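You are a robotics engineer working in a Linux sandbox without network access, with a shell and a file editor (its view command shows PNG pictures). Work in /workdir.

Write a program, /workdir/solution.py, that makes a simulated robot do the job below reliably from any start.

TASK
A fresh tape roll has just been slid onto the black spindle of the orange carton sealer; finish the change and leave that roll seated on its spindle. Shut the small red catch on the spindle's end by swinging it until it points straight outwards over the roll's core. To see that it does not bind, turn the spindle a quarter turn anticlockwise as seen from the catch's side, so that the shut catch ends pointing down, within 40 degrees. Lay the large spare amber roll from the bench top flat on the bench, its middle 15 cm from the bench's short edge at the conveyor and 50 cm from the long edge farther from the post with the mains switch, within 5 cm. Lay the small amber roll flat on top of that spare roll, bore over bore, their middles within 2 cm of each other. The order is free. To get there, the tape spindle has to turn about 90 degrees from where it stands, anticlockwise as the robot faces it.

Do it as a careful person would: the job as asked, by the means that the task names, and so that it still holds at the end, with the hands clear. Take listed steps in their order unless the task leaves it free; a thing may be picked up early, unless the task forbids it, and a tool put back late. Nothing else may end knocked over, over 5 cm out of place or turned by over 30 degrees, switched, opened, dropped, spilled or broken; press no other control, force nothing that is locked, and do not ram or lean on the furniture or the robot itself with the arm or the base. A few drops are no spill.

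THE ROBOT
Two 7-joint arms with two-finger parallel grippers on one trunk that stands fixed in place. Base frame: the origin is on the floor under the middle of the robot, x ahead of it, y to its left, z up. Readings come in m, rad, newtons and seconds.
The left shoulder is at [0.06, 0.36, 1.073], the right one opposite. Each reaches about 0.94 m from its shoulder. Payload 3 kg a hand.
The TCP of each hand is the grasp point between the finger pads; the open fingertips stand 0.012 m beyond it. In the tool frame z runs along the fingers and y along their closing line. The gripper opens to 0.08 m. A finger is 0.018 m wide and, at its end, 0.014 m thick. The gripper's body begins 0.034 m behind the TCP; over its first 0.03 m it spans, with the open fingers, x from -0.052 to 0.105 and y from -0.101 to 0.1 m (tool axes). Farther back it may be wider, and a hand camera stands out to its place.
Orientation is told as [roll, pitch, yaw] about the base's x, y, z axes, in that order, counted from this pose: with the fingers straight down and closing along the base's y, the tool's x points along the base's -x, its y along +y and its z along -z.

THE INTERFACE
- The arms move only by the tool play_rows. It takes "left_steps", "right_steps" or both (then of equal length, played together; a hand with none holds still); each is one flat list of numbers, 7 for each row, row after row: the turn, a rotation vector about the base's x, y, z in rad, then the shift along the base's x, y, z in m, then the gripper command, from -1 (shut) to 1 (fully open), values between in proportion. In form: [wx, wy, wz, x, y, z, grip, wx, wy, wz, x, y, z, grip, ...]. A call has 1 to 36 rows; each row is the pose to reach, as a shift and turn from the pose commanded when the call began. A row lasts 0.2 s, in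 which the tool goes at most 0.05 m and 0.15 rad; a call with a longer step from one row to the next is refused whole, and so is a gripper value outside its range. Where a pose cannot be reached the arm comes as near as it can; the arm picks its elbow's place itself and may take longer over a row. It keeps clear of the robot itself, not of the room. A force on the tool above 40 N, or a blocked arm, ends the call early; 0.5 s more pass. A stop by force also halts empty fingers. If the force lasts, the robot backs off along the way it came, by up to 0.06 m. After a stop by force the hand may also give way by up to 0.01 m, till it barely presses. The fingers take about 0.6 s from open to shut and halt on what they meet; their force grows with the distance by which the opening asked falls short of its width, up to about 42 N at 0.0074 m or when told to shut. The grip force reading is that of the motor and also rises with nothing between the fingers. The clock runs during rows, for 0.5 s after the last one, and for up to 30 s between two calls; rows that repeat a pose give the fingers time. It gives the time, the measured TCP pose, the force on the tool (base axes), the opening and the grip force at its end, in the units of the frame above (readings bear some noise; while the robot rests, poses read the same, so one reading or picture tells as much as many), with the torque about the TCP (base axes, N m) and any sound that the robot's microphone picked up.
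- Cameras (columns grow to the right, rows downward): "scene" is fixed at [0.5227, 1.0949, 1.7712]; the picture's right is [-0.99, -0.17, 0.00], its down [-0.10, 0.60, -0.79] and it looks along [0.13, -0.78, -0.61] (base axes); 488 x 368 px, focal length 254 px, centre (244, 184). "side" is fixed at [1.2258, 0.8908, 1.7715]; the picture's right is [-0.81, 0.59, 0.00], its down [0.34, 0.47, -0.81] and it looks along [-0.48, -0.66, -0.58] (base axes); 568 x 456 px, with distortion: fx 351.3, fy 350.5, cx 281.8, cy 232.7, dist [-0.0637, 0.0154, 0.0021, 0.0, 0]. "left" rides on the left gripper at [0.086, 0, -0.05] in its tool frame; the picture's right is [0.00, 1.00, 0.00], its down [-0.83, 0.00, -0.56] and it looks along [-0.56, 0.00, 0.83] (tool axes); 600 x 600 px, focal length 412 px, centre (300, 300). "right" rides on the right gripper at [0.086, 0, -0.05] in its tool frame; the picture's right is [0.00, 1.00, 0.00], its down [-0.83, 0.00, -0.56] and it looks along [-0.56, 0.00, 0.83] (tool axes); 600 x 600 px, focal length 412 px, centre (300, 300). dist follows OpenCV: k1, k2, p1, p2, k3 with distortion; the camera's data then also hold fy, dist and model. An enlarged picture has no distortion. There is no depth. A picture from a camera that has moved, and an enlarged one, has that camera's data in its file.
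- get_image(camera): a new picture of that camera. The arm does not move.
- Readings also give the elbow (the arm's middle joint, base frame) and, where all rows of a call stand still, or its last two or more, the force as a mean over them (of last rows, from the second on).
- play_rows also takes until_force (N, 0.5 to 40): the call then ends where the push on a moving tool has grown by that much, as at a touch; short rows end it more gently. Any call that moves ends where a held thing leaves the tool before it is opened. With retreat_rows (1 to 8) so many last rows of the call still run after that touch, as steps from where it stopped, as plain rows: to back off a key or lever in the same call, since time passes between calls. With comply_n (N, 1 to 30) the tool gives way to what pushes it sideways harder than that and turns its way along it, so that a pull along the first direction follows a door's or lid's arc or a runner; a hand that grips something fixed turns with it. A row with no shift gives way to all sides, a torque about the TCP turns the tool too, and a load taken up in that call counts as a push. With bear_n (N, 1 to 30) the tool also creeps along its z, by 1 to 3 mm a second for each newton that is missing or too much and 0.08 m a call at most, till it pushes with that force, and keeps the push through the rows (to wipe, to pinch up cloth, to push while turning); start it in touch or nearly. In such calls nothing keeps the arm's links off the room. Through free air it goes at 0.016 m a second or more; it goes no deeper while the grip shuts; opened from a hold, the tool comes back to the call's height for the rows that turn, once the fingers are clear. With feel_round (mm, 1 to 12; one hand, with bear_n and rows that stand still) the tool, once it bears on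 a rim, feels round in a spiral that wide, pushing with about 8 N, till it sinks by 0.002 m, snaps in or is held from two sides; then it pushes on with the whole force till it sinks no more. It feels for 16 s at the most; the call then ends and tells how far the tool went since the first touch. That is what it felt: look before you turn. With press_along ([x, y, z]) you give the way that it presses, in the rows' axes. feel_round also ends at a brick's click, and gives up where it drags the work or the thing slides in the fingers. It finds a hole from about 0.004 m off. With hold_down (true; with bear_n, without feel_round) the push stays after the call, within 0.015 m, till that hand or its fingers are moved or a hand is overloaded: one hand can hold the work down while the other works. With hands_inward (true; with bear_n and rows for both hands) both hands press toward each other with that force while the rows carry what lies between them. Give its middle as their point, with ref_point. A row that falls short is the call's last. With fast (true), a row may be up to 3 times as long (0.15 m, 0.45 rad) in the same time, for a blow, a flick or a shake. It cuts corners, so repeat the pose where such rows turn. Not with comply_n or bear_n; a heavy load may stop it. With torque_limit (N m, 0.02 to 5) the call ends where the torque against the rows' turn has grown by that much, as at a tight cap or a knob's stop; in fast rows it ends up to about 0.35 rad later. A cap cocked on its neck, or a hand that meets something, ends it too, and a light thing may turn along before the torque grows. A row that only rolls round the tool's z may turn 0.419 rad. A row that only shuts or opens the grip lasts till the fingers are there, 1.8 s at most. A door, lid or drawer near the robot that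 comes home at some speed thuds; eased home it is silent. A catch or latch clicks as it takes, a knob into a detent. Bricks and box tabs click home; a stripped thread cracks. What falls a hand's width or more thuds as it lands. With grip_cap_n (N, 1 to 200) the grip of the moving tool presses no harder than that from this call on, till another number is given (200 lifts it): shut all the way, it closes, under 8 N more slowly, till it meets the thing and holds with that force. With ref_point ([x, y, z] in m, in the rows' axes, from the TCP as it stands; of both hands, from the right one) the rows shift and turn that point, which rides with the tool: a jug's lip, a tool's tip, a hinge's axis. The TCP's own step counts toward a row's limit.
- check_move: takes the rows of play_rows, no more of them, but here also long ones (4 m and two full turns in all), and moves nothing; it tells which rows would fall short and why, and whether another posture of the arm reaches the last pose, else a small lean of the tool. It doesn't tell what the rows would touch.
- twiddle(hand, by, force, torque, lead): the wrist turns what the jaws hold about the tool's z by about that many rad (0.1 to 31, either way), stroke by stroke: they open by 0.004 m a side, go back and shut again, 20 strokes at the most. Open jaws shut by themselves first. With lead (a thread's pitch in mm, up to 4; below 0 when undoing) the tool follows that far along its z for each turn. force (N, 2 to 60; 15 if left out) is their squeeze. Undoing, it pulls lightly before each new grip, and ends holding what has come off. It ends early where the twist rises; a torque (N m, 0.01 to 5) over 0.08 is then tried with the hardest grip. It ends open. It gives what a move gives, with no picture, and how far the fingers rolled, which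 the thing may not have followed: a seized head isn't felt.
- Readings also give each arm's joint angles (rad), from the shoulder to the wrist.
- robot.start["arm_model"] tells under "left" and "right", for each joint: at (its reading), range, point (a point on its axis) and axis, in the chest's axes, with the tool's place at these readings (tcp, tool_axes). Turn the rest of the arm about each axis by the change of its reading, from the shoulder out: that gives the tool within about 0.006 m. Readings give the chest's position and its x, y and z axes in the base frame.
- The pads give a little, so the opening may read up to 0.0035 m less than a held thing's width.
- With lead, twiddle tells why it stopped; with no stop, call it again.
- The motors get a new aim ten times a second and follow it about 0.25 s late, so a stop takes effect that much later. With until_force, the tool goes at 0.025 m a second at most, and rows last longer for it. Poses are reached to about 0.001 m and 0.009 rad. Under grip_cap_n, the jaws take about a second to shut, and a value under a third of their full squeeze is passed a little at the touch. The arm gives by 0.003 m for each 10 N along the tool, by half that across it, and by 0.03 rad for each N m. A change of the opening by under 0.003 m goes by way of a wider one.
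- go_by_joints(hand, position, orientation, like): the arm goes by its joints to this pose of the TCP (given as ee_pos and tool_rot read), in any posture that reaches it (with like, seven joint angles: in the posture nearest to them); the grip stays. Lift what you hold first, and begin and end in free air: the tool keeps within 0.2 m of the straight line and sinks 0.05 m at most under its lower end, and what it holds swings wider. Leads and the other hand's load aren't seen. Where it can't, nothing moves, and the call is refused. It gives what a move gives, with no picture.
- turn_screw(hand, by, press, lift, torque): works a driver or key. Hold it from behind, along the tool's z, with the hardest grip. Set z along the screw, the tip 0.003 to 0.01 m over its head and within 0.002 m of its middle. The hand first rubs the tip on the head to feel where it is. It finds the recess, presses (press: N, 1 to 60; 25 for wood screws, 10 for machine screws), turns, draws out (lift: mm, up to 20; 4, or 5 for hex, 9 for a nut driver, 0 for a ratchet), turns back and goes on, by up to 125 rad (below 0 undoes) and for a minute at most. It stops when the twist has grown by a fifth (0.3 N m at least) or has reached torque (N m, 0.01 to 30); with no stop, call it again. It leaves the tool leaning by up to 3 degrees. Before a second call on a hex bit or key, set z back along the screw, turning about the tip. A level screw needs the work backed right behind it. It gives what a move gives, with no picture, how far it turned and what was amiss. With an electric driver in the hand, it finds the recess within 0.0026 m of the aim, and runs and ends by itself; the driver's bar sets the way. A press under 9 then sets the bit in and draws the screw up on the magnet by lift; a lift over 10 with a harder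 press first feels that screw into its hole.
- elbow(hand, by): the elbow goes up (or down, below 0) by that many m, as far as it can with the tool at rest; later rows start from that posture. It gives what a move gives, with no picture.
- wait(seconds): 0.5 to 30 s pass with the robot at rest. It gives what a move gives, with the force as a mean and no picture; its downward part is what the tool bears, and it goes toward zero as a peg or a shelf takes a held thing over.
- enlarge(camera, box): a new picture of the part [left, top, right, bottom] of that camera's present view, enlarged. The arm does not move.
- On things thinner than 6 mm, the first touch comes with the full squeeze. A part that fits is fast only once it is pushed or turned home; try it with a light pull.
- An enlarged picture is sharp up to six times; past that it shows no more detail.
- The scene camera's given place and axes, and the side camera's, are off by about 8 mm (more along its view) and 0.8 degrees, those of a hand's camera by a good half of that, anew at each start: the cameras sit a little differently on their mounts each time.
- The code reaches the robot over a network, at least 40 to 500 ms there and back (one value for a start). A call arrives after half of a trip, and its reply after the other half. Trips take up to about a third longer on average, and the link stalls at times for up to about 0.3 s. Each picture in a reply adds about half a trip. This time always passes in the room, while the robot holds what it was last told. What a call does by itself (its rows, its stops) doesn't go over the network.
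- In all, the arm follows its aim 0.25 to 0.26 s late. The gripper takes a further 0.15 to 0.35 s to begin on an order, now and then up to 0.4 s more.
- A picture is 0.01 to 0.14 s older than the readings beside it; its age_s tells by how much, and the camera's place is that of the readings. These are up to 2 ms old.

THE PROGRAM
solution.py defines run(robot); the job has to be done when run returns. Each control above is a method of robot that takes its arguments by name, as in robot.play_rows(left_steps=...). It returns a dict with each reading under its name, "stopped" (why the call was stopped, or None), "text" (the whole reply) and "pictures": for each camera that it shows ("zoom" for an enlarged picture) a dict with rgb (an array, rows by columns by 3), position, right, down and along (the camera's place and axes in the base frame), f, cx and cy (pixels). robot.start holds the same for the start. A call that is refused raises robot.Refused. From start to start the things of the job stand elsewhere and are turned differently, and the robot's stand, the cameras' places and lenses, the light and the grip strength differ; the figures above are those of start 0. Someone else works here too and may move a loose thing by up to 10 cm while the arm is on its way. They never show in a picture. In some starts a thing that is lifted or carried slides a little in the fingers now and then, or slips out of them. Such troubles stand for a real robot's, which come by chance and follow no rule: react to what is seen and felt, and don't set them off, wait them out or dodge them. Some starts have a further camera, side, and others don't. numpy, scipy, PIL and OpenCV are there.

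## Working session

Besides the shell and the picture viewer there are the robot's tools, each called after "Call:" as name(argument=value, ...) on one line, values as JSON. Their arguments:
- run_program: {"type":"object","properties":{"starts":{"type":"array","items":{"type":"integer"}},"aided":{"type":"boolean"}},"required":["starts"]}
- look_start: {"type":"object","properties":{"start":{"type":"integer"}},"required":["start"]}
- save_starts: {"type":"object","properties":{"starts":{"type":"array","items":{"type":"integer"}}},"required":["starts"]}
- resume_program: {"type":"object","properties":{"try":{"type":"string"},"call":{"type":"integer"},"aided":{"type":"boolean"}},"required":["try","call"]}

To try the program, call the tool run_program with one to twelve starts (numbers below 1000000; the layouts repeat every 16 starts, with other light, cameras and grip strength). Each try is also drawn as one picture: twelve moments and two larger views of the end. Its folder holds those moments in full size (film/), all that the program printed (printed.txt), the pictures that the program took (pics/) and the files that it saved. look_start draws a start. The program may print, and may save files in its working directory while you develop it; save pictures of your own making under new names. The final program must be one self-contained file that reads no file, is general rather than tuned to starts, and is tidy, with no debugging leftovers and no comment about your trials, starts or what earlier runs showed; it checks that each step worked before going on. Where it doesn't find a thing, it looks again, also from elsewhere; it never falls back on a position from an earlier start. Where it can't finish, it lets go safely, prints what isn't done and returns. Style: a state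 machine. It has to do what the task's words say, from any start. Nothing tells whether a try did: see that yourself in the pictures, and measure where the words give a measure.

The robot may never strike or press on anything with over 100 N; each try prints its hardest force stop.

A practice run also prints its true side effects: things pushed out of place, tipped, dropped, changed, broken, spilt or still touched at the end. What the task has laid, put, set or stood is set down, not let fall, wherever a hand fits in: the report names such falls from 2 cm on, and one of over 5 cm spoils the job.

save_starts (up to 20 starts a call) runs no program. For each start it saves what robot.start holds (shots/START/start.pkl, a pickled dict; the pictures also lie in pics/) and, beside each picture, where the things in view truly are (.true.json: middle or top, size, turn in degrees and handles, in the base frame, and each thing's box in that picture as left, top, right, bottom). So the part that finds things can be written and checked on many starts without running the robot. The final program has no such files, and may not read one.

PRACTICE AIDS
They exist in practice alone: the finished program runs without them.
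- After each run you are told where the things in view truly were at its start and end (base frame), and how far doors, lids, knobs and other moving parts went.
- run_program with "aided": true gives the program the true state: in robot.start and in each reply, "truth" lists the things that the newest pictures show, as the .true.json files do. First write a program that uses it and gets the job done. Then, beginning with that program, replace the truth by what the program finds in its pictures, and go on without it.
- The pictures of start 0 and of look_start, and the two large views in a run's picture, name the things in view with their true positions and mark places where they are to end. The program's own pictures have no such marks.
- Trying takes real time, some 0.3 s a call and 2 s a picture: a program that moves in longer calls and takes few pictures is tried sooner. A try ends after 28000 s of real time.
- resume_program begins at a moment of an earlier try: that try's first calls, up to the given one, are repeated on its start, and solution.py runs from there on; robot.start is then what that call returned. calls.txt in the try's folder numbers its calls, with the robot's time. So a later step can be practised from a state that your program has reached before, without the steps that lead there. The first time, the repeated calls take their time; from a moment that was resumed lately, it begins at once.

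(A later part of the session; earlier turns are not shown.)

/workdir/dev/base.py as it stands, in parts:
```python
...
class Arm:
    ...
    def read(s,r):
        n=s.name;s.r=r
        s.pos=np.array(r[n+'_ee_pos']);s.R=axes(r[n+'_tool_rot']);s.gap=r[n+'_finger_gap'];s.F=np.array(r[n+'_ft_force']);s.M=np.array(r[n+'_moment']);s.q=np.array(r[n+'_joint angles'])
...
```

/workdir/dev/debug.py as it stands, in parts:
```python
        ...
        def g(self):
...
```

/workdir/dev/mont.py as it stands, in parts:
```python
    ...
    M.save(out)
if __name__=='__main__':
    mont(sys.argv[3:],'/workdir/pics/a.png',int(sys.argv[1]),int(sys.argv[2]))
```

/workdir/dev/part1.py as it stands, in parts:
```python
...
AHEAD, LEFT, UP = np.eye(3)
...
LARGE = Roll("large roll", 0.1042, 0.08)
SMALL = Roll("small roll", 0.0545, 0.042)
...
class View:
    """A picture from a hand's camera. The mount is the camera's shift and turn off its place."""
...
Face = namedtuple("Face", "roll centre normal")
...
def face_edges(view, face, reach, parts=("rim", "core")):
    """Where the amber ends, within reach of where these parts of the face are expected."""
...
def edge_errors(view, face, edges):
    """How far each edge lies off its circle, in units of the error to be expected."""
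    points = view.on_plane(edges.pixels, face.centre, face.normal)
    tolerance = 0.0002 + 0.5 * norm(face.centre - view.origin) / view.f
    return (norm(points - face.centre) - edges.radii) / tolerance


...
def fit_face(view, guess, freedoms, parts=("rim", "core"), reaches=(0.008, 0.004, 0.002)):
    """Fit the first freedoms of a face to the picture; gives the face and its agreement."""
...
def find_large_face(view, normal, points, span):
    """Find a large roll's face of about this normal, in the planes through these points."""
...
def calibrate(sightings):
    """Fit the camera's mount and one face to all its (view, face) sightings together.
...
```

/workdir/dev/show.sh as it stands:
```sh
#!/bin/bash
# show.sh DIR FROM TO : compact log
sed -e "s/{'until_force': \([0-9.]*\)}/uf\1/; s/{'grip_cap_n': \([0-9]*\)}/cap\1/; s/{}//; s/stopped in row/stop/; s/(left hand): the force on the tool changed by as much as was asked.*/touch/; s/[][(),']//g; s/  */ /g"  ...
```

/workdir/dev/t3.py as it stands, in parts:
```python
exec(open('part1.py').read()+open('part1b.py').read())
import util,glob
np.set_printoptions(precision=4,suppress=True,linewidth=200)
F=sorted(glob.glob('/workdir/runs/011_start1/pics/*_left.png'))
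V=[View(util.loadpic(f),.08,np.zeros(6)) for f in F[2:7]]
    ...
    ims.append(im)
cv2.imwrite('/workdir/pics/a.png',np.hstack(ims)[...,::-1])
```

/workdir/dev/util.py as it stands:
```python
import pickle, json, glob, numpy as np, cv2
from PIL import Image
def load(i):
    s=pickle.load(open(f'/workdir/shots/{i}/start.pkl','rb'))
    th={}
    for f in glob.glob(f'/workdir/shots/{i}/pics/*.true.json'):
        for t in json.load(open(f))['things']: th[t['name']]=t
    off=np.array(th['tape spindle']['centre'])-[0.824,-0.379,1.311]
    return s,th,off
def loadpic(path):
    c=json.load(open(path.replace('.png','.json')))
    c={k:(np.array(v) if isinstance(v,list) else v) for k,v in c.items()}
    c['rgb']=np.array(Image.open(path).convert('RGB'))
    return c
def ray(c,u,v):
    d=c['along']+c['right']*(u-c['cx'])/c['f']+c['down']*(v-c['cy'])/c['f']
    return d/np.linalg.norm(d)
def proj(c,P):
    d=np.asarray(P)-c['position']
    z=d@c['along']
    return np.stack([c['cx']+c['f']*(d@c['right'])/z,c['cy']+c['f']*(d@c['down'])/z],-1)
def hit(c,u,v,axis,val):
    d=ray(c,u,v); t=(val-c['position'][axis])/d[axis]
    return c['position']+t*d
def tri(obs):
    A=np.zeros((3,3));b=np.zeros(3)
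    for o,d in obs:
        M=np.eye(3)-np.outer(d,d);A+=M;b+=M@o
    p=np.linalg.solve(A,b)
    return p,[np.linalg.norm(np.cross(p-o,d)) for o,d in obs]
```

Call:
run_program(starts=[2,6,8,14,15,10], aided=true)

```text
start 2: the program ran to its end; ended at 240 s after 110 calls; force stops 0; side effects: none; picture: runs/013_start2/film.png
truly, at the start (base frame, m): tape roll catch middle [0.775, -0.409, 1.318], turned to 100.0 degrees (shut 0.0, open 120.0); tape spindle middle [0.824, -0.429, 1.311], turned to 0.0 degrees (shut 0.0, open 360.0); spare machine tape roll middle [0.683, 0.355, 0.74], turned -82.0 degrees; hand tape roll middle [0.594, 0.567, 0.74], turned -164.0 degrees; mains isolator middle [0.267, 0.02, 1.125], turned to 45.0 degrees (shut -45.0, open 45.0)
truly, at the end (base frame, m): tape roll catch middle [0.775, -0.429, 1.281], turned to -0.0 degrees (shut 0.0, open 120.0); tape spindle middle [0.824, -0.429, 1.311], turned to 89.4 degrees (shut 0.0, open 360.0); spare machine tape roll middle [0.879, 0.419, 0.74], turned -79.0 degrees; hand tape roll middle [0.878, 0.42, 0.788], turned -163.0 degrees; large tape roll middle [0.823, -0.43, 1.309], turned 90.0 degrees; pressure wheel middle [0.676, -0.466, 0.946], turned to 0.0 degrees (shut 0.0, open 360.0); tape applying roller middle [0.819, -0.546, 0.976], turned to 0.0 degrees (shut 0.0, open 360.0); pressure wheel middle [0.676, -0.586, 0.946], turned to 0.0 degrees (shut 0.0, open 360.0); steel roller middle [0.804, 0.23, 0.691], turned to 0.0 degrees (shut 0.0, open 360.0); steel roller middle [0.804, 0.165, 0.691], turned to 0.0 degrees (shut 0.0, open 360.0)
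truly, parts that move: tape roll catch turns from 0 (shut) to 120 (open) degrees: 100 at the start, -0 to 101.6 on the way, -0 at the end; tape spindle turns from 0 (shut) to 360 (open) degrees: 0 at the start, 0 to 89.4 on the way, 89.4 at the end; mains isolator turns from -45 (shut) to 45 (open) degrees: 45 at the start, 45 to 45 on the way, 45 at the end; pressure wheel turns from 0 (shut) to 360 (open) degrees: 0 at the start, 0 to 0 on the way, 0 at the end; pressure wheel turns from 0 (shut) to 360 (open) degrees: 0 at the start, 0 to 0 on the way, 0 at the end; tape applying roller turns from 0 (shut) to 360 (open) degrees: 0 at the start, 0 to 0 on the way, 0 at the end; sprung roller arm slides from 0 (shut) to 20 (open) mm: -0 at the start, -0 to -0 on the way, -0 at the end; pressure wheel turns from 0 (shut) to 360 (open) degrees: 0 at the start, 0 to 0 on the way, 0 at the end

start 6: the program ran to its end; ended at 247 s after 108 calls; force stops 0; side effects: none; picture: runs/013_start6/film.png
truly, at the start (base frame, m): tape roll catch middle [0.825, -0.409, 1.318], turned to 100.0 degrees (shut 0.0, open 120.0); tape spindle middle [0.874, -0.429, 1.311], turned to 0.0 degrees (shut 0.0, open 360.0); spare machine tape roll middle [0.694, 0.502, 0.74], turned -50.0 degrees; hand tape roll middle [0.708, 0.752, 0.74], turned -177.0 degrees; mains isolator middle [0.317, 0.02, 1.125], turned to 45.0 degrees (shut -45.0, open 45.0)
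truly, at the end (base frame, m): tape roll catch middle [0.825, -0.43, 1.281], turned to 0.0 degrees (shut 0.0, open 120.0); tape spindle middle [0.874, -0.429, 1.311], turned to 90.8 degrees (shut 0.0, open 360.0); spare machine tape roll middle [0.929, 0.416, 0.74], turned -47.0 degrees; hand tape roll middle [0.93, 0.419, 0.788], turned 155.0 degrees; large tape roll middle [0.872, -0.43, 1.309], turned 90.0 degrees; pressure wheel middle [0.726, -0.466, 0.946], turned to 0.0 degrees (shut 0.0, open 360.0); steel roller middle [0.854, 0.23, 0.691], turned to 0.0 degrees (shut 0.0, open 360.0); steel roller middle [0.854, 0.165, 0.691], turned to 0.0 degrees (shut 0.0, open 360.0)
truly, parts that move: tape roll catch turns from 0 (shut) to 120 (open) degrees: 100 at the start, -0 to 100 on the way, 0 at the end; tape spindle turns from 0 (shut) to 360 (open) degrees: 0 at the start, 0 to 90.8 on the way, 90.8 at the end; mains isolator turns from -45 (shut) to 45 (open) degrees: 45 at the start, 45 to 45 on the way, 45 at the end; pressure wheel turns from 0 (shut) to 360 (open) degrees: 0 at the start, 0 to 0 on the way, 0 at the end; pressure wheel turns from 0 (shut) to 360 (open) degrees: 0 at the start, 0 to 0 on the way, 0 at the end; pressure wheel turns from 0 (shut) to 360 (open) degrees: 0 at the start, 0 to 0 on the way, 0 at the end; sprung roller arm slides from 0 (shut) to 20 (open) mm: -0 at the start, -0 to -0 on the way, -0 at the end; tape applying roller turns from 0 (shut) to 360 (open) degrees: 0 at the start, 0 to 0 on the way, 0 at the end

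start 8: the program ran to its end; ended at 261 s after 109 calls; force stops 0; side effects: none; picture: runs/013_start8/film.png
truly, at the start (base frame, m): tape roll catch middle [0.775, -0.409, 1.318], turned to 100.0 degrees (shut 0.0, open 120.0); tape spindle middle [0.824, -0.429, 1.311], turned to 0.0 degrees (shut 0.0, open 360.0); spare machine tape roll middle [0.66, 0.484, 0.74], turned -35.0 degrees; hand tape roll middle [0.613, 0.731, 0.74], turned -135.0 degrees; mains isolator middle [0.267, 0.02, 1.125], turned to 45.0 degrees (shut -45.0, open 45.0)
truly, at the end (base frame, m): tape roll catch middle [0.775, -0.429, 1.281], turned to -0.0 degrees (shut 0.0, open 120.0); tape spindle middle [0.824, -0.429, 1.311], turned to 89.2 degrees (shut 0.0, open 360.0); spare machine tape roll middle [0.873, 0.417, 0.74], turned -37.0 degrees; hand tape roll middle [0.874, 0.416, 0.788], turned -132.0 degrees; large tape roll middle [0.823, -0.43, 1.309], turned 90.0 degrees; pressure wheel middle [0.676, -0.466, 0.946], turned to 0.0 degrees (shut 0.0, open 360.0); pressure wheel middle [0.676, -0.586, 0.946], turned to 0.0 degrees (shut 0.0, open 360.0); steel roller middle [0.804, 0.23, 0.691], turned to 0.0 degrees (shut 0.0, open 360.0); steel roller middle [0.804, 0.165, 0.691], turned to 0.0 degrees (shut 0.0, open 360.0)
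truly, parts that move: tape roll catch turns from 0 (shut) to 120 (open) degrees: 100 at the start, -0 to 100.4 on the way, -0 at the end; tape spindle turns from 0 (shut) to 360 (open) degrees: 0 at the start, 0 to 89.2 on the way, 89.2 at the end; mains isolator turns from -45 (shut) to 45 (open) degrees: 45 at the start, 45 to 45 on the way, 45 at the end; pressure wheel turns from 0 (shut) to 360 (open) degrees: 0 at the start, 0 to 0 on the way, 0 at the end; pressure wheel turns from 0 (shut) to 360 (open) degrees: 0 at the start, 0 to 0 on the way, 0 at the end; sprung roller arm slides from 0 (shut) to 20 (open) mm: -0 at the start, -0 to -0 on the way, -0 at the end; tape applying roller turns from 0 (shut) to 360 (open) degrees: 0 at the start, 0 to 0 on the way, 0 at the end; pressure wheel turns from 0 (shut) to 360 (open) degrees: 0 at the start, 0 to 0 on the way, 0 at the end

start 14: the program ran to its end; ended at 241 s after 110 calls; force stops 0; side effects: none; picture: runs/013_start14/film.png
truly, at the start (base frame, m): tape roll catch middle [0.775, -0.409, 1.318], turned to 100.0 degrees (shut 0.0, open 120.0); tape spindle middle [0.824, -0.429, 1.311], turned to 0.0 degrees (shut 0.0, open 360.0); spare machine tape roll middle [0.595, 0.398, 0.74], turned -35.0 degrees; hand tape roll middle [0.576, 0.666, 0.74], turned 92.0 degrees
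truly, at the end (base frame, m): tape roll catch middle [0.775, -0.429, 1.281], turned to 0.0 degrees (shut 0.0, open 120.0); tape spindle middle [0.824, -0.429, 1.311], turned to 89.5 degrees (shut 0.0, open 360.0); spare machine tape roll middle [0.881, 0.417, 0.74], turned -23.0 degrees; hand tape roll middle [0.88, 0.417, 0.788], turned 99.0 degrees; large tape roll middle [0.823, -0.43, 1.309], turned 90.0 degrees; pressure wheel middle [0.676, -0.466, 0.946], turned to 0.0 degrees (shut 0.0, open 360.0); tape applying roller middle [0.819, -0.546, 0.976], turned to 0.0 degrees (shut 0.0, open 360.0); pressure wheel middle [0.676, -0.586, 0.946], turned to 0.0 degrees (shut 0.0, open 360.0); steel roller middle [0.804, 0.23, 0.691], turned to 0.0 degrees (shut 0.0, open 360.0); steel roller middle [0.804, 0.165, 0.691], turned to 0.0 degrees (shut 0.0, open 360.0)
truly, parts that move: tape roll catch turns from 0 (shut) to 120 (open) degrees: 100 at the start, -0 to 100 on the way, 0 at the end; tape spindle turns from 0 (shut) to 360 (open) degrees: 0 at the start, 0 to 89.5 on the way, 89.5 at the end; pressure wheel turns from 0 (shut) to 360 (open) degrees: 0 at the start, 0 to 0 on the way, 0 at the end; pressure wheel turns from 0 (shut) to 360 (open) degrees: 0 at the start, 0 to 0 on the way, 0 at the end; tape applying roller turns from 0 (shut) to 360 (open) degrees: 0 at the start, 0 to 0 on the way, 0 at the end; pressure wheel turns from 0 (shut) to 360 (open) degrees: 0 at the start, 0 to 0 on the way, 0 at the end; sprung roller arm slides from 0 (shut) to 20 (open) mm: -0 at the start, -0 to -0 on the way, -0 at the end; pressure wheel turns from 0 (shut) to 360 (open) degrees: 0 at the start, 0 to 0 on the way, 0 at the end

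start 15: the program ran to its end; ended at 343 s after 138 calls; force stops 0; side effects: none; picture: runs/013_start15/film.png
truly, at the start (base frame, m): tape roll catch middle [0.775, -0.409, 1.318], turned to 100.0 degrees (shut 0.0, open 120.0); tape spindle middle [0.824, -0.429, 1.311], turned to 0.0 degrees (shut 0.0, open 360.0); spare machine tape roll middle [0.612, 0.368, 0.74], turned -104.0 degrees; hand tape roll middle [0.539, 0.618, 0.74], turned 70.0 degrees; mains isolator middle [0.267, 0.02, 1.125], turned to 45.0 degrees (shut -45.0, open 45.0)
truly, at the end (base frame, m): tape roll catch middle [0.775, -0.43, 1.281], turned to 0.0 degrees (shut 0.0, open 120.0); tape spindle middle [0.824, -0.429, 1.311], turned to 90.8 degrees (shut 0.0, open 360.0); spare machine tape roll middle [0.879, 0.416, 0.74], turned -100.0 degrees; hand tape roll middle [0.877, 0.416, 0.788], turned -50.0 degrees; large tape roll middle [0.822, -0.43, 1.309], turned 90.0 degrees; pressure wheel middle [0.676, -0.466, 0.946], turned to 0.0 degrees (shut 0.0, open 360.0); tape applying roller middle [0.819, -0.546, 0.976], turned to 0.0 degrees (shut 0.0, open 360.0); pressure wheel middle [0.676, -0.586, 0.946], turned to 0.0 degrees (shut 0.0, open 360.0); steel roller middle [0.804, 0.23, 0.691], turned to 0.0 degrees (shut 0.0, open 360.0); steel roller middle [0.804, 0.165, 0.691], turned to 0.0 degrees (shut 0.0, open 360.0)
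truly, parts that move: tape roll catch turns from 0 (shut) to 120 (open) degrees: 100 at the start, 0 to 100.6 on the way, 0 at the end; tape spindle turns from 0 (shut) to 360 (open) degrees: 0 at the start, -0.1 to 90.8 on the way, 90.8 at the end; mains isolator turns from -45 (shut) to 45 (open) degrees: 45 at the start, 45 to 45 on the way, 45 at the end; pressure wheel turns from 0 (shut) to 360 (open) degrees: 0 at the start, 0 to 0 on the way, 0 at the end; pressure wheel turns from 0 (shut) to 360 (open) degrees: 0 at the start, 0 to 0 on the way, 0 at the end; tape applying roller turns from 0 (shut) to 360 (open) degrees: 0 at the start, 0 to 0 on the way, 0 at the end; pressure wheel turns from 0 (shut) to 360 (open) degrees: 0 at the start, 0 to 0 on the way, 0 at the end; sprung roller arm slides from 0 (shut) to 20 (open) mm: -0 at the start, -0 to -0 on the way, -0 at the end
carry: the small roll has shifted in the fingers

start 10: the program ran to its end; ended at 229 s after 106 calls; force stops 1, the hardest at 40 N; side effects: none; picture: runs/013_start10/film.png
truly, at the start (base frame, m): tape roll catch middle [0.775, -0.359, 1.318], turned to 100.0 degrees (shut 0.0, open 120.0); tape spindle middle [0.824, -0.379, 1.311], turned to 0.0 degrees (shut 0.0, open 360.0); spare machine tape roll middle [0.722, 0.446, 0.74], turned -129.0 degrees; hand tape roll middle [0.76, 0.713, 0.74], turned 96.0 degrees; mains isolator middle [0.267, 0.07, 1.125], turned to 45.0 degrees (shut -45.0, open 45.0)
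truly, at the end (base frame, m): tape roll catch middle [0.775, -0.38, 1.281], turned to 0.0 degrees (shut 0.0, open 120.0); tape spindle middle [0.824, -0.379, 1.311], turned to 90.2 degrees (shut 0.0, open 360.0); spare machine tape roll middle [0.878, 0.465, 0.74], turned -129.0 degrees; hand tape roll middle [0.877, 0.466, 0.788], turned 98.0 degrees; large tape roll middle [0.823, -0.38, 1.309], turned 90.0 degrees; pressure wheel middle [0.676, -0.416, 0.946], turned to 0.0 degrees (shut 0.0, open 360.0); pressure wheel middle [0.676, -0.536, 0.946], turned to 0.0 degrees (shut 0.0, open 360.0); steel roller middle [0.804, 0.28, 0.691], turned to 0.0 degrees (shut 0.0, open 360.0); steel roller middle [0.804, 0.215, 0.691], turned to 0.0 degrees (shut 0.0, open 360.0)
truly, parts that move: tape roll catch turns from 0 (shut) to 120 (open) degrees: 100 at the start, -0 to 100 on the way, 0 at the end; tape spindle turns from 0 (shut) to 360 (open) degrees: 0 at the start, 0 to 90.2 on the way, 90.2 at the end; mains isolator turns from -45 (shut) to 45 (open) degrees: 45 at the start, 45 to 45 on the way, 45 at the end; pressure wheel turns from 0 (shut) to 360 (open) degrees: 0 at the start, 0 to 0 on the way, 0 at the end; pressure wheel turns from 0 (shut) to 360 (open) degrees: 0 at the start, 0 to 0 on the way, 0 at the end; sprung roller arm slides from 0 (shut) to 20 (open) mm: -0 at the start, -0 to -0 on the way, -0 at the end; tape applying roller turns from 0 (shut) to 360 (open) degrees: 0 at the start, 0 to 0 on the way, 0 at the end; pressure wheel turns from 0 (shut) to 360 (open) degrees: 0 at the start, 0 to 0 on the way, 0 at the end
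```

```bash
cd /workdir; for s in 2 6 8 14 15 10; do echo "== $s"; dev/show.sh runs/013_start$s | grep -n -E "stop [0-9]+ (left|.right)|SETBACK|limit" | cut -c1-170; dev/show.sh runs/013_start$s | grep -A1 choose_move | grep side | sed 's/.*side/side/'; done; n=$(dev/show.sh runs/013_start15 | grep -n choose_move | sed -n 2p | cut -d: -f1); W=130 dev/show.sh runs/013_start15 $n $((n+52))
```

```text
== 2
side 135 hold None 0.682 0.409 0.784 0.881 0.421 0.784
side 136 hold None 0.717 0.505 0.784 0.88 0.42 0.832
side 135 hold None 
== 6
side 133 hold None 0.812 0.461 0.784 0.93 0.418 0.784
side 166 hold None 0.828 0.57 0.784 0.929 0.417 0.832
side 135 hold None 
== 8
side 137 hold None 0.767 0.449 0.785 0.876 0.417 0.785
side 134 hold None 0.756 0.557 0.785 0.873 0.416 0.833
side 135 hold None 
== 14
side 124 hold None 0.879 0.406 0.785 0.883 0.415 0.785
side 131 hold None 0.738 0.532 0.785 0.88 0.416 0.833
side 135 hold None 
== 15
138: SETBACK the small roll has shifted in the fingers
side 131 hold None 0.687 0.473 0.784 0.883 0.417 0.784
side 264 hold None 0.719 0.511 0.784 0.877 0.417 0.832
side 264 hold None 0.719 0.511 0.784 0.877 0.417 0.832
side 135 hold None 
== 10
19: r 49.9 4 cap6 0.7647 -0.3584 1.3161 F -1.4 -1.1 0.2 M -0.01 0.05 0.03 gap 0.0062 q7 -1.56 stop 1 right hand: the force on the tool passed its limit at 40 N the readin
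side 137 hold None 0.802 0.458 0.783 0.881 0.469 0.783
side 137 hold None 0.801 0.631 0.783 0.88 0.466 0.831
side 135 hold None 
choose_move
 = large 0.8767 0.4167 0.7403 0.0 small 0.5363 0.6192 0.7403 0.0 side 264 hold None 0.719 0.511 0.784 0.877 0.417 0.832
approach
 l 219.3 16 0.6317 0.556 1.0922 F -0.3 -1.1 -0.2 M -0.02 -0.01 0.02 gap 0.0422 q7 -1.395 
 l 223.4 16 0.5307 0.573 0.9722 F 0.1 -0.3 0.6 M 0.02 0.0 -0.02 gap 0.0422 q7 -0.36 
 pic spare 0.879 0.416 0.74 0 hand 0.539 0.618 0.74 0
 l 228.8 19 uf8 0.5314 0.5743 0.884 F -0.7 -0.2 1.4 M 0.0 0.01 0.01 gap 0.0422 q7 -0.302 
 l 233.4 19 uf8 0.5319 0.5719 0.7961 F -0.2 -0.3 -1.1 M -0.01 0.01 -0.01 gap 0.0422 q7 -0.239 
 pic spare 0.879 0.416 0.74 0 hand 0.539 0.618 0.74 0
 = large 0.8767 0.4167 0.7403 0.0 small 0.5367 0.6189 0.7403 0.0 side 264 hold None 
grip
 l 236.0 4 uf5 0.5317 0.5721 0.7827 F -0.2 0.5 -0.7 M -0.05 0.02 0.01 gap 0.0422 q7 -0.232 
 l 238.4 8 uf5 0.5319 0.5746 0.7516 F 0.3 1.0 -0.5 M -0.01 -0.01 0.02 gap 0.0422 q7 -0.229 
 pic spare 0.879 0.416 0.74 0 hand 0.539 0.618 0.74 0
 l 243.3 4 cap6 0.5328 0.5741 0.7523 F 3.3 -0.3 -0.8 M -0.02 0.0 -0.11 gap 0.0193 q7 -0.225 
 l 245.0 4 cap200 0.5347 0.5751 0.7529 F 4.9 1.6 -0.2 M 0.09 -0.1 -0.3 gap 0.0175 q7 -0.229 
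 = large 0.8767 0.4167 0.7403 0.0 small 0.5366 0.6188 0.7403 0.0 side 264 hold 0. 0. 0. 
carry
 pic spare 0.879 0.416 0.74 0 hand 0.539 0.62 0.741 1
 SETBACK the small roll has shifted in the fingers
 = large 0.8767 0.4167 0.7403 0.0 small 0.5366 0.6188 0.7403 0.0 side 264 hold 0. 0. 0. 
recover
 l 246.9 21 uf4.06 0.5352 0.5744 0.7527 F 4.2 -0.2 -0.9 M -0.07 -0.12 -0.21 gap 0.0174 q7 -0.229 stop 2 touch
 l 248.1 2 0.5352 0.5741 0.753 F 7.1 1.6 0.6 M 0.05 -0.06 -0.42 gap 0.0174 q7 -0.23 
 l 250.6 4 0.5352 0.574 0.7528 F -0.5 0.1 -0.4 M -0.04 0.01 -0.01 gap 0.0414 q7 -0.229 
 l 253.9 12 uf15 0.532 0.5745 0.8027 F 0.5 -0.4 0.3 M -0.02 0.03 -0.03 gap 0.0414 q7 -0.258 
 l 256.3 8 0.5313 0.5742 0.9644 F -0.2 0.7 0.2 M 0.01 0.02 0.0 gap 0.0414 q7 -0.356 
 = large 0.8767 0.4167 0.7403 0.0 small 0.5366 0.6188 0.7403 0.0 side 264 hold None 
inspect
 l 260.4 16 0.63 0.5571 1.0882 F 0.2 -0.1 1.0 M 0.03 0.02 -0.01 gap 0.0793 q7 -1.396 
 l 264.5 16 0.7278 0.5384 1.2134 F 0.4 0.4 0.3 M -0.01 0.01 -0.03 gap 0.0793 q7 -2.421 
 pic spare 0.879 0.416 0.74 0 hand 0.539 0.62 0.74 0
 = large 0.8766 0.4166 0.7403 0.0 small 0.5361 0.6208 0.7403 0.0 side 264 hold None 
choose_move
 = large 0.8766 0.4166 0.7403 0.0 small 0.5361 0.6208 0.7403 0.0 side 264 hold None 0.719 0.511 0.784 0.877 0.417 0.832
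approach
 l 269.8 16 0.6289 0.5564 1.0918 F 0.2 0.0 0.3 M -0.01 -0.01 0.01 gap 0.0416 q7 -1.396 
 l 273.9 16 0.5319 0.5742 0.973 F -0.2 -0.3 -0.5 M -0.02 0.01 0.0 gap 0.0416 q7 -0.354 
 pic spare 0.879 0.416 0.74 0 hand 0.539 0.62 0.74 0
 l 279.2 19 uf8 0.5306 0.5755 0.8838 F 1.1 1.0 0.3 M 0.04 -0.03 0.01 gap 0.0416 q7 -0.309 
 l 283.9 19 uf8 0.5325 0.5739 0.7958 F -0.4 0.1 0.2 M 0.01 -0.01 0.02 gap 0.0416 q7 -0.258 
 pic spare 0.879 0.416 0.74 0 hand 0.539 0.62 0.74 0
 = large 0.8766 0.4166 0.7403 0.0 small 0.5364 0.6203 0.7403 0.0 side 264 hold None 
grip
 l 286.3 4 uf5 0.531 0.575 0.7841 F -0.2 -0.8 0.2 M 0.03 0.0 0.01 gap 0.0416 q7 -0.236 
 l 288.8 8 uf5 0.5313 0.5746 0.7505 F 0.7 0.5 0.0 M -0.02 0.0 -0.04 gap 0.0416 q7 -0.22 
 pic spare 0.879 0.416 0.74 0 hand 0.539 0.62 0.74 0
 l 294.6 4 cap6 0.5323 0.5742 0.7507 F 1.8 0.7 0.6 M -0.01 -0.02 -0.15 gap 0.0195 q7 -0.22 
 l 296.2 4 cap200 0.5346 0.5742 0.7511 F 5.3 -0.5 0.0 M 0.04 -0.1 -0.29 gap 0.0177 q7 -0.222 
 = large 0.8766 0.4166 0.7403 0.0 small 0.5368 0.6208 0.7403 0.0 side 264 hold 0. 0. 0. 
carry
 pic spare 0.879 0.416 0.74 0 hand 0.539 0.619 0.74 0
 l 298.7 5 uf25 0.5349 0.5741 0.7708 F 9.6 -0.1 -4.1 M -0.23 -0.24 -0.38 gap 0.0178 q7 -0.239 
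```

```bash
cd /workdir/dev; cat > t4.py <<'EOF'
exec(open('part1.py').read()+open('part1b.py').read())
import util,glob,sys
np.set_printoptions(precision=4,suppress=True,linewidth=200)
def left_pics(d):
    F=sorted(glob.glob(d+'/pics/*_left.png'))[1:]
    L=[l for l in open(d+'/log.txt')]
    out=[];gap=.08;state=''
    for l in L:
        if not l.startswith(' '): state=l.strip()
        if l.strip().startswith('l '): gap=float(l.split('gap ')[1].split()[0])
        if l.strip().startswith('pic'): out.append((F[len(out)],state,gap,{n[:4]:(np.array(c),t) for n,c,t in eval(l.strip()[4:])}))
    return out
def mount_of(P):
    V=[View(util.loadpic(p[0]),.08,np.zeros(6)) for p in P[1:6]]
    c=P[1][3]['spar'][0]+[0,0,.024]
    m,L,q=calibrate([(v,find_large_face(v,UP,[c],.05)) for v in V])
    return m,L.centre-c
if __name__=='__main__':
    P=left_pics(sys.argv[1]);m,off=mount_of(P);ims=[]
    for f,state,gap,T in P:
        if state!='carry':continue
        roll=LARGE if gap>.05 else SMALL;c,t=T['spar' if gap>.05 else 'hand']
        v=View(util.loadpic(f),gap,m);g=Face(roll,c+off+[0,0,.024],UP)
        h,q=fit_face(v,g,5,reaches=(.006,.003,.002));e=face_edges(v,h,.002)
        print(f[-12:],roll.name,len(e.radii),e.expected,round(q,2),((h.centre-g.centre)*1e3).round(1),(h.normal[:2]*57.3).round(1),t)
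        if roll is SMALL and len(ims)<3:
            im=v.rgb.astype(np.uint8).copy()
            for p,r in zip(e.pixels,edge_errors(v,h,e)): cv2.circle(im,tuple(p.astype(int).tolist()),2,(0,0,255) if abs(r)<2.5 else (255,0,0),-1)
            im[v.clear==0]//=2;ims.append(im)
    cv2.imwrite('/workdir/pics/a.png',np.hstack(ims)[...,::-1])
EOF
python3 t4.py /workdir/runs/013_start15
```

```text
090_left.png large roll 38 38 1.0 [ 1.2 -0.3  0.2] [-0.2  0. ] 0
092_left.png large roll 33 33 1.0 [ 2.2 -1.4 -6. ] [ -3.3 -10.8] 4
094_left.png large roll 33 33 1.0 [ 1.2  2.5 -2.8] [-0.1  4.2] 7
097_left.png large roll 33 33 1.0 [ 1.8  1.2 -7.3] [ 0.5 -4.9] 4
101_left.png large roll 26 41 0.63 [ 1.8  2.6 -8.3] [1.7 2.6] 7
102_left.png large roll 26 41 0.62 [ 1.7  2.8 -8.1] [1.2 2.7] 7
104_left.png large roll 34 34 1.0 [ 1.1  0.6 -1.2] [-0.   0.1] 1
106_left.png large roll 34 34 1.0 [ 0.7  0.8 -1.1] [-0.1  0.2] 1
128_left.png small roll 34 40 0.0 [0. 0. 0.] [0. 0.] 1
152_left.png small roll 35 35 0.97 [-0.9  0.3  1.3] [-0.7  0.2] 0
154_left.png small roll 33 33 1.0 [-0.7  0.3 -0. ] [-0.2  0.3] 1
159_left.png small roll 33 33 1.0 [ 1.2 -0.4  0.3] [ 0.2 -0.1] 1
161_left.png small roll 33 33 1.0 [ 0.9 -0.2  0.5] [ 0.4 -0.3] 1
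164_left.png small roll 33 33 1.0 [ 0.6 -0.5  0.5] [ 0.2 -0.2] 1
```

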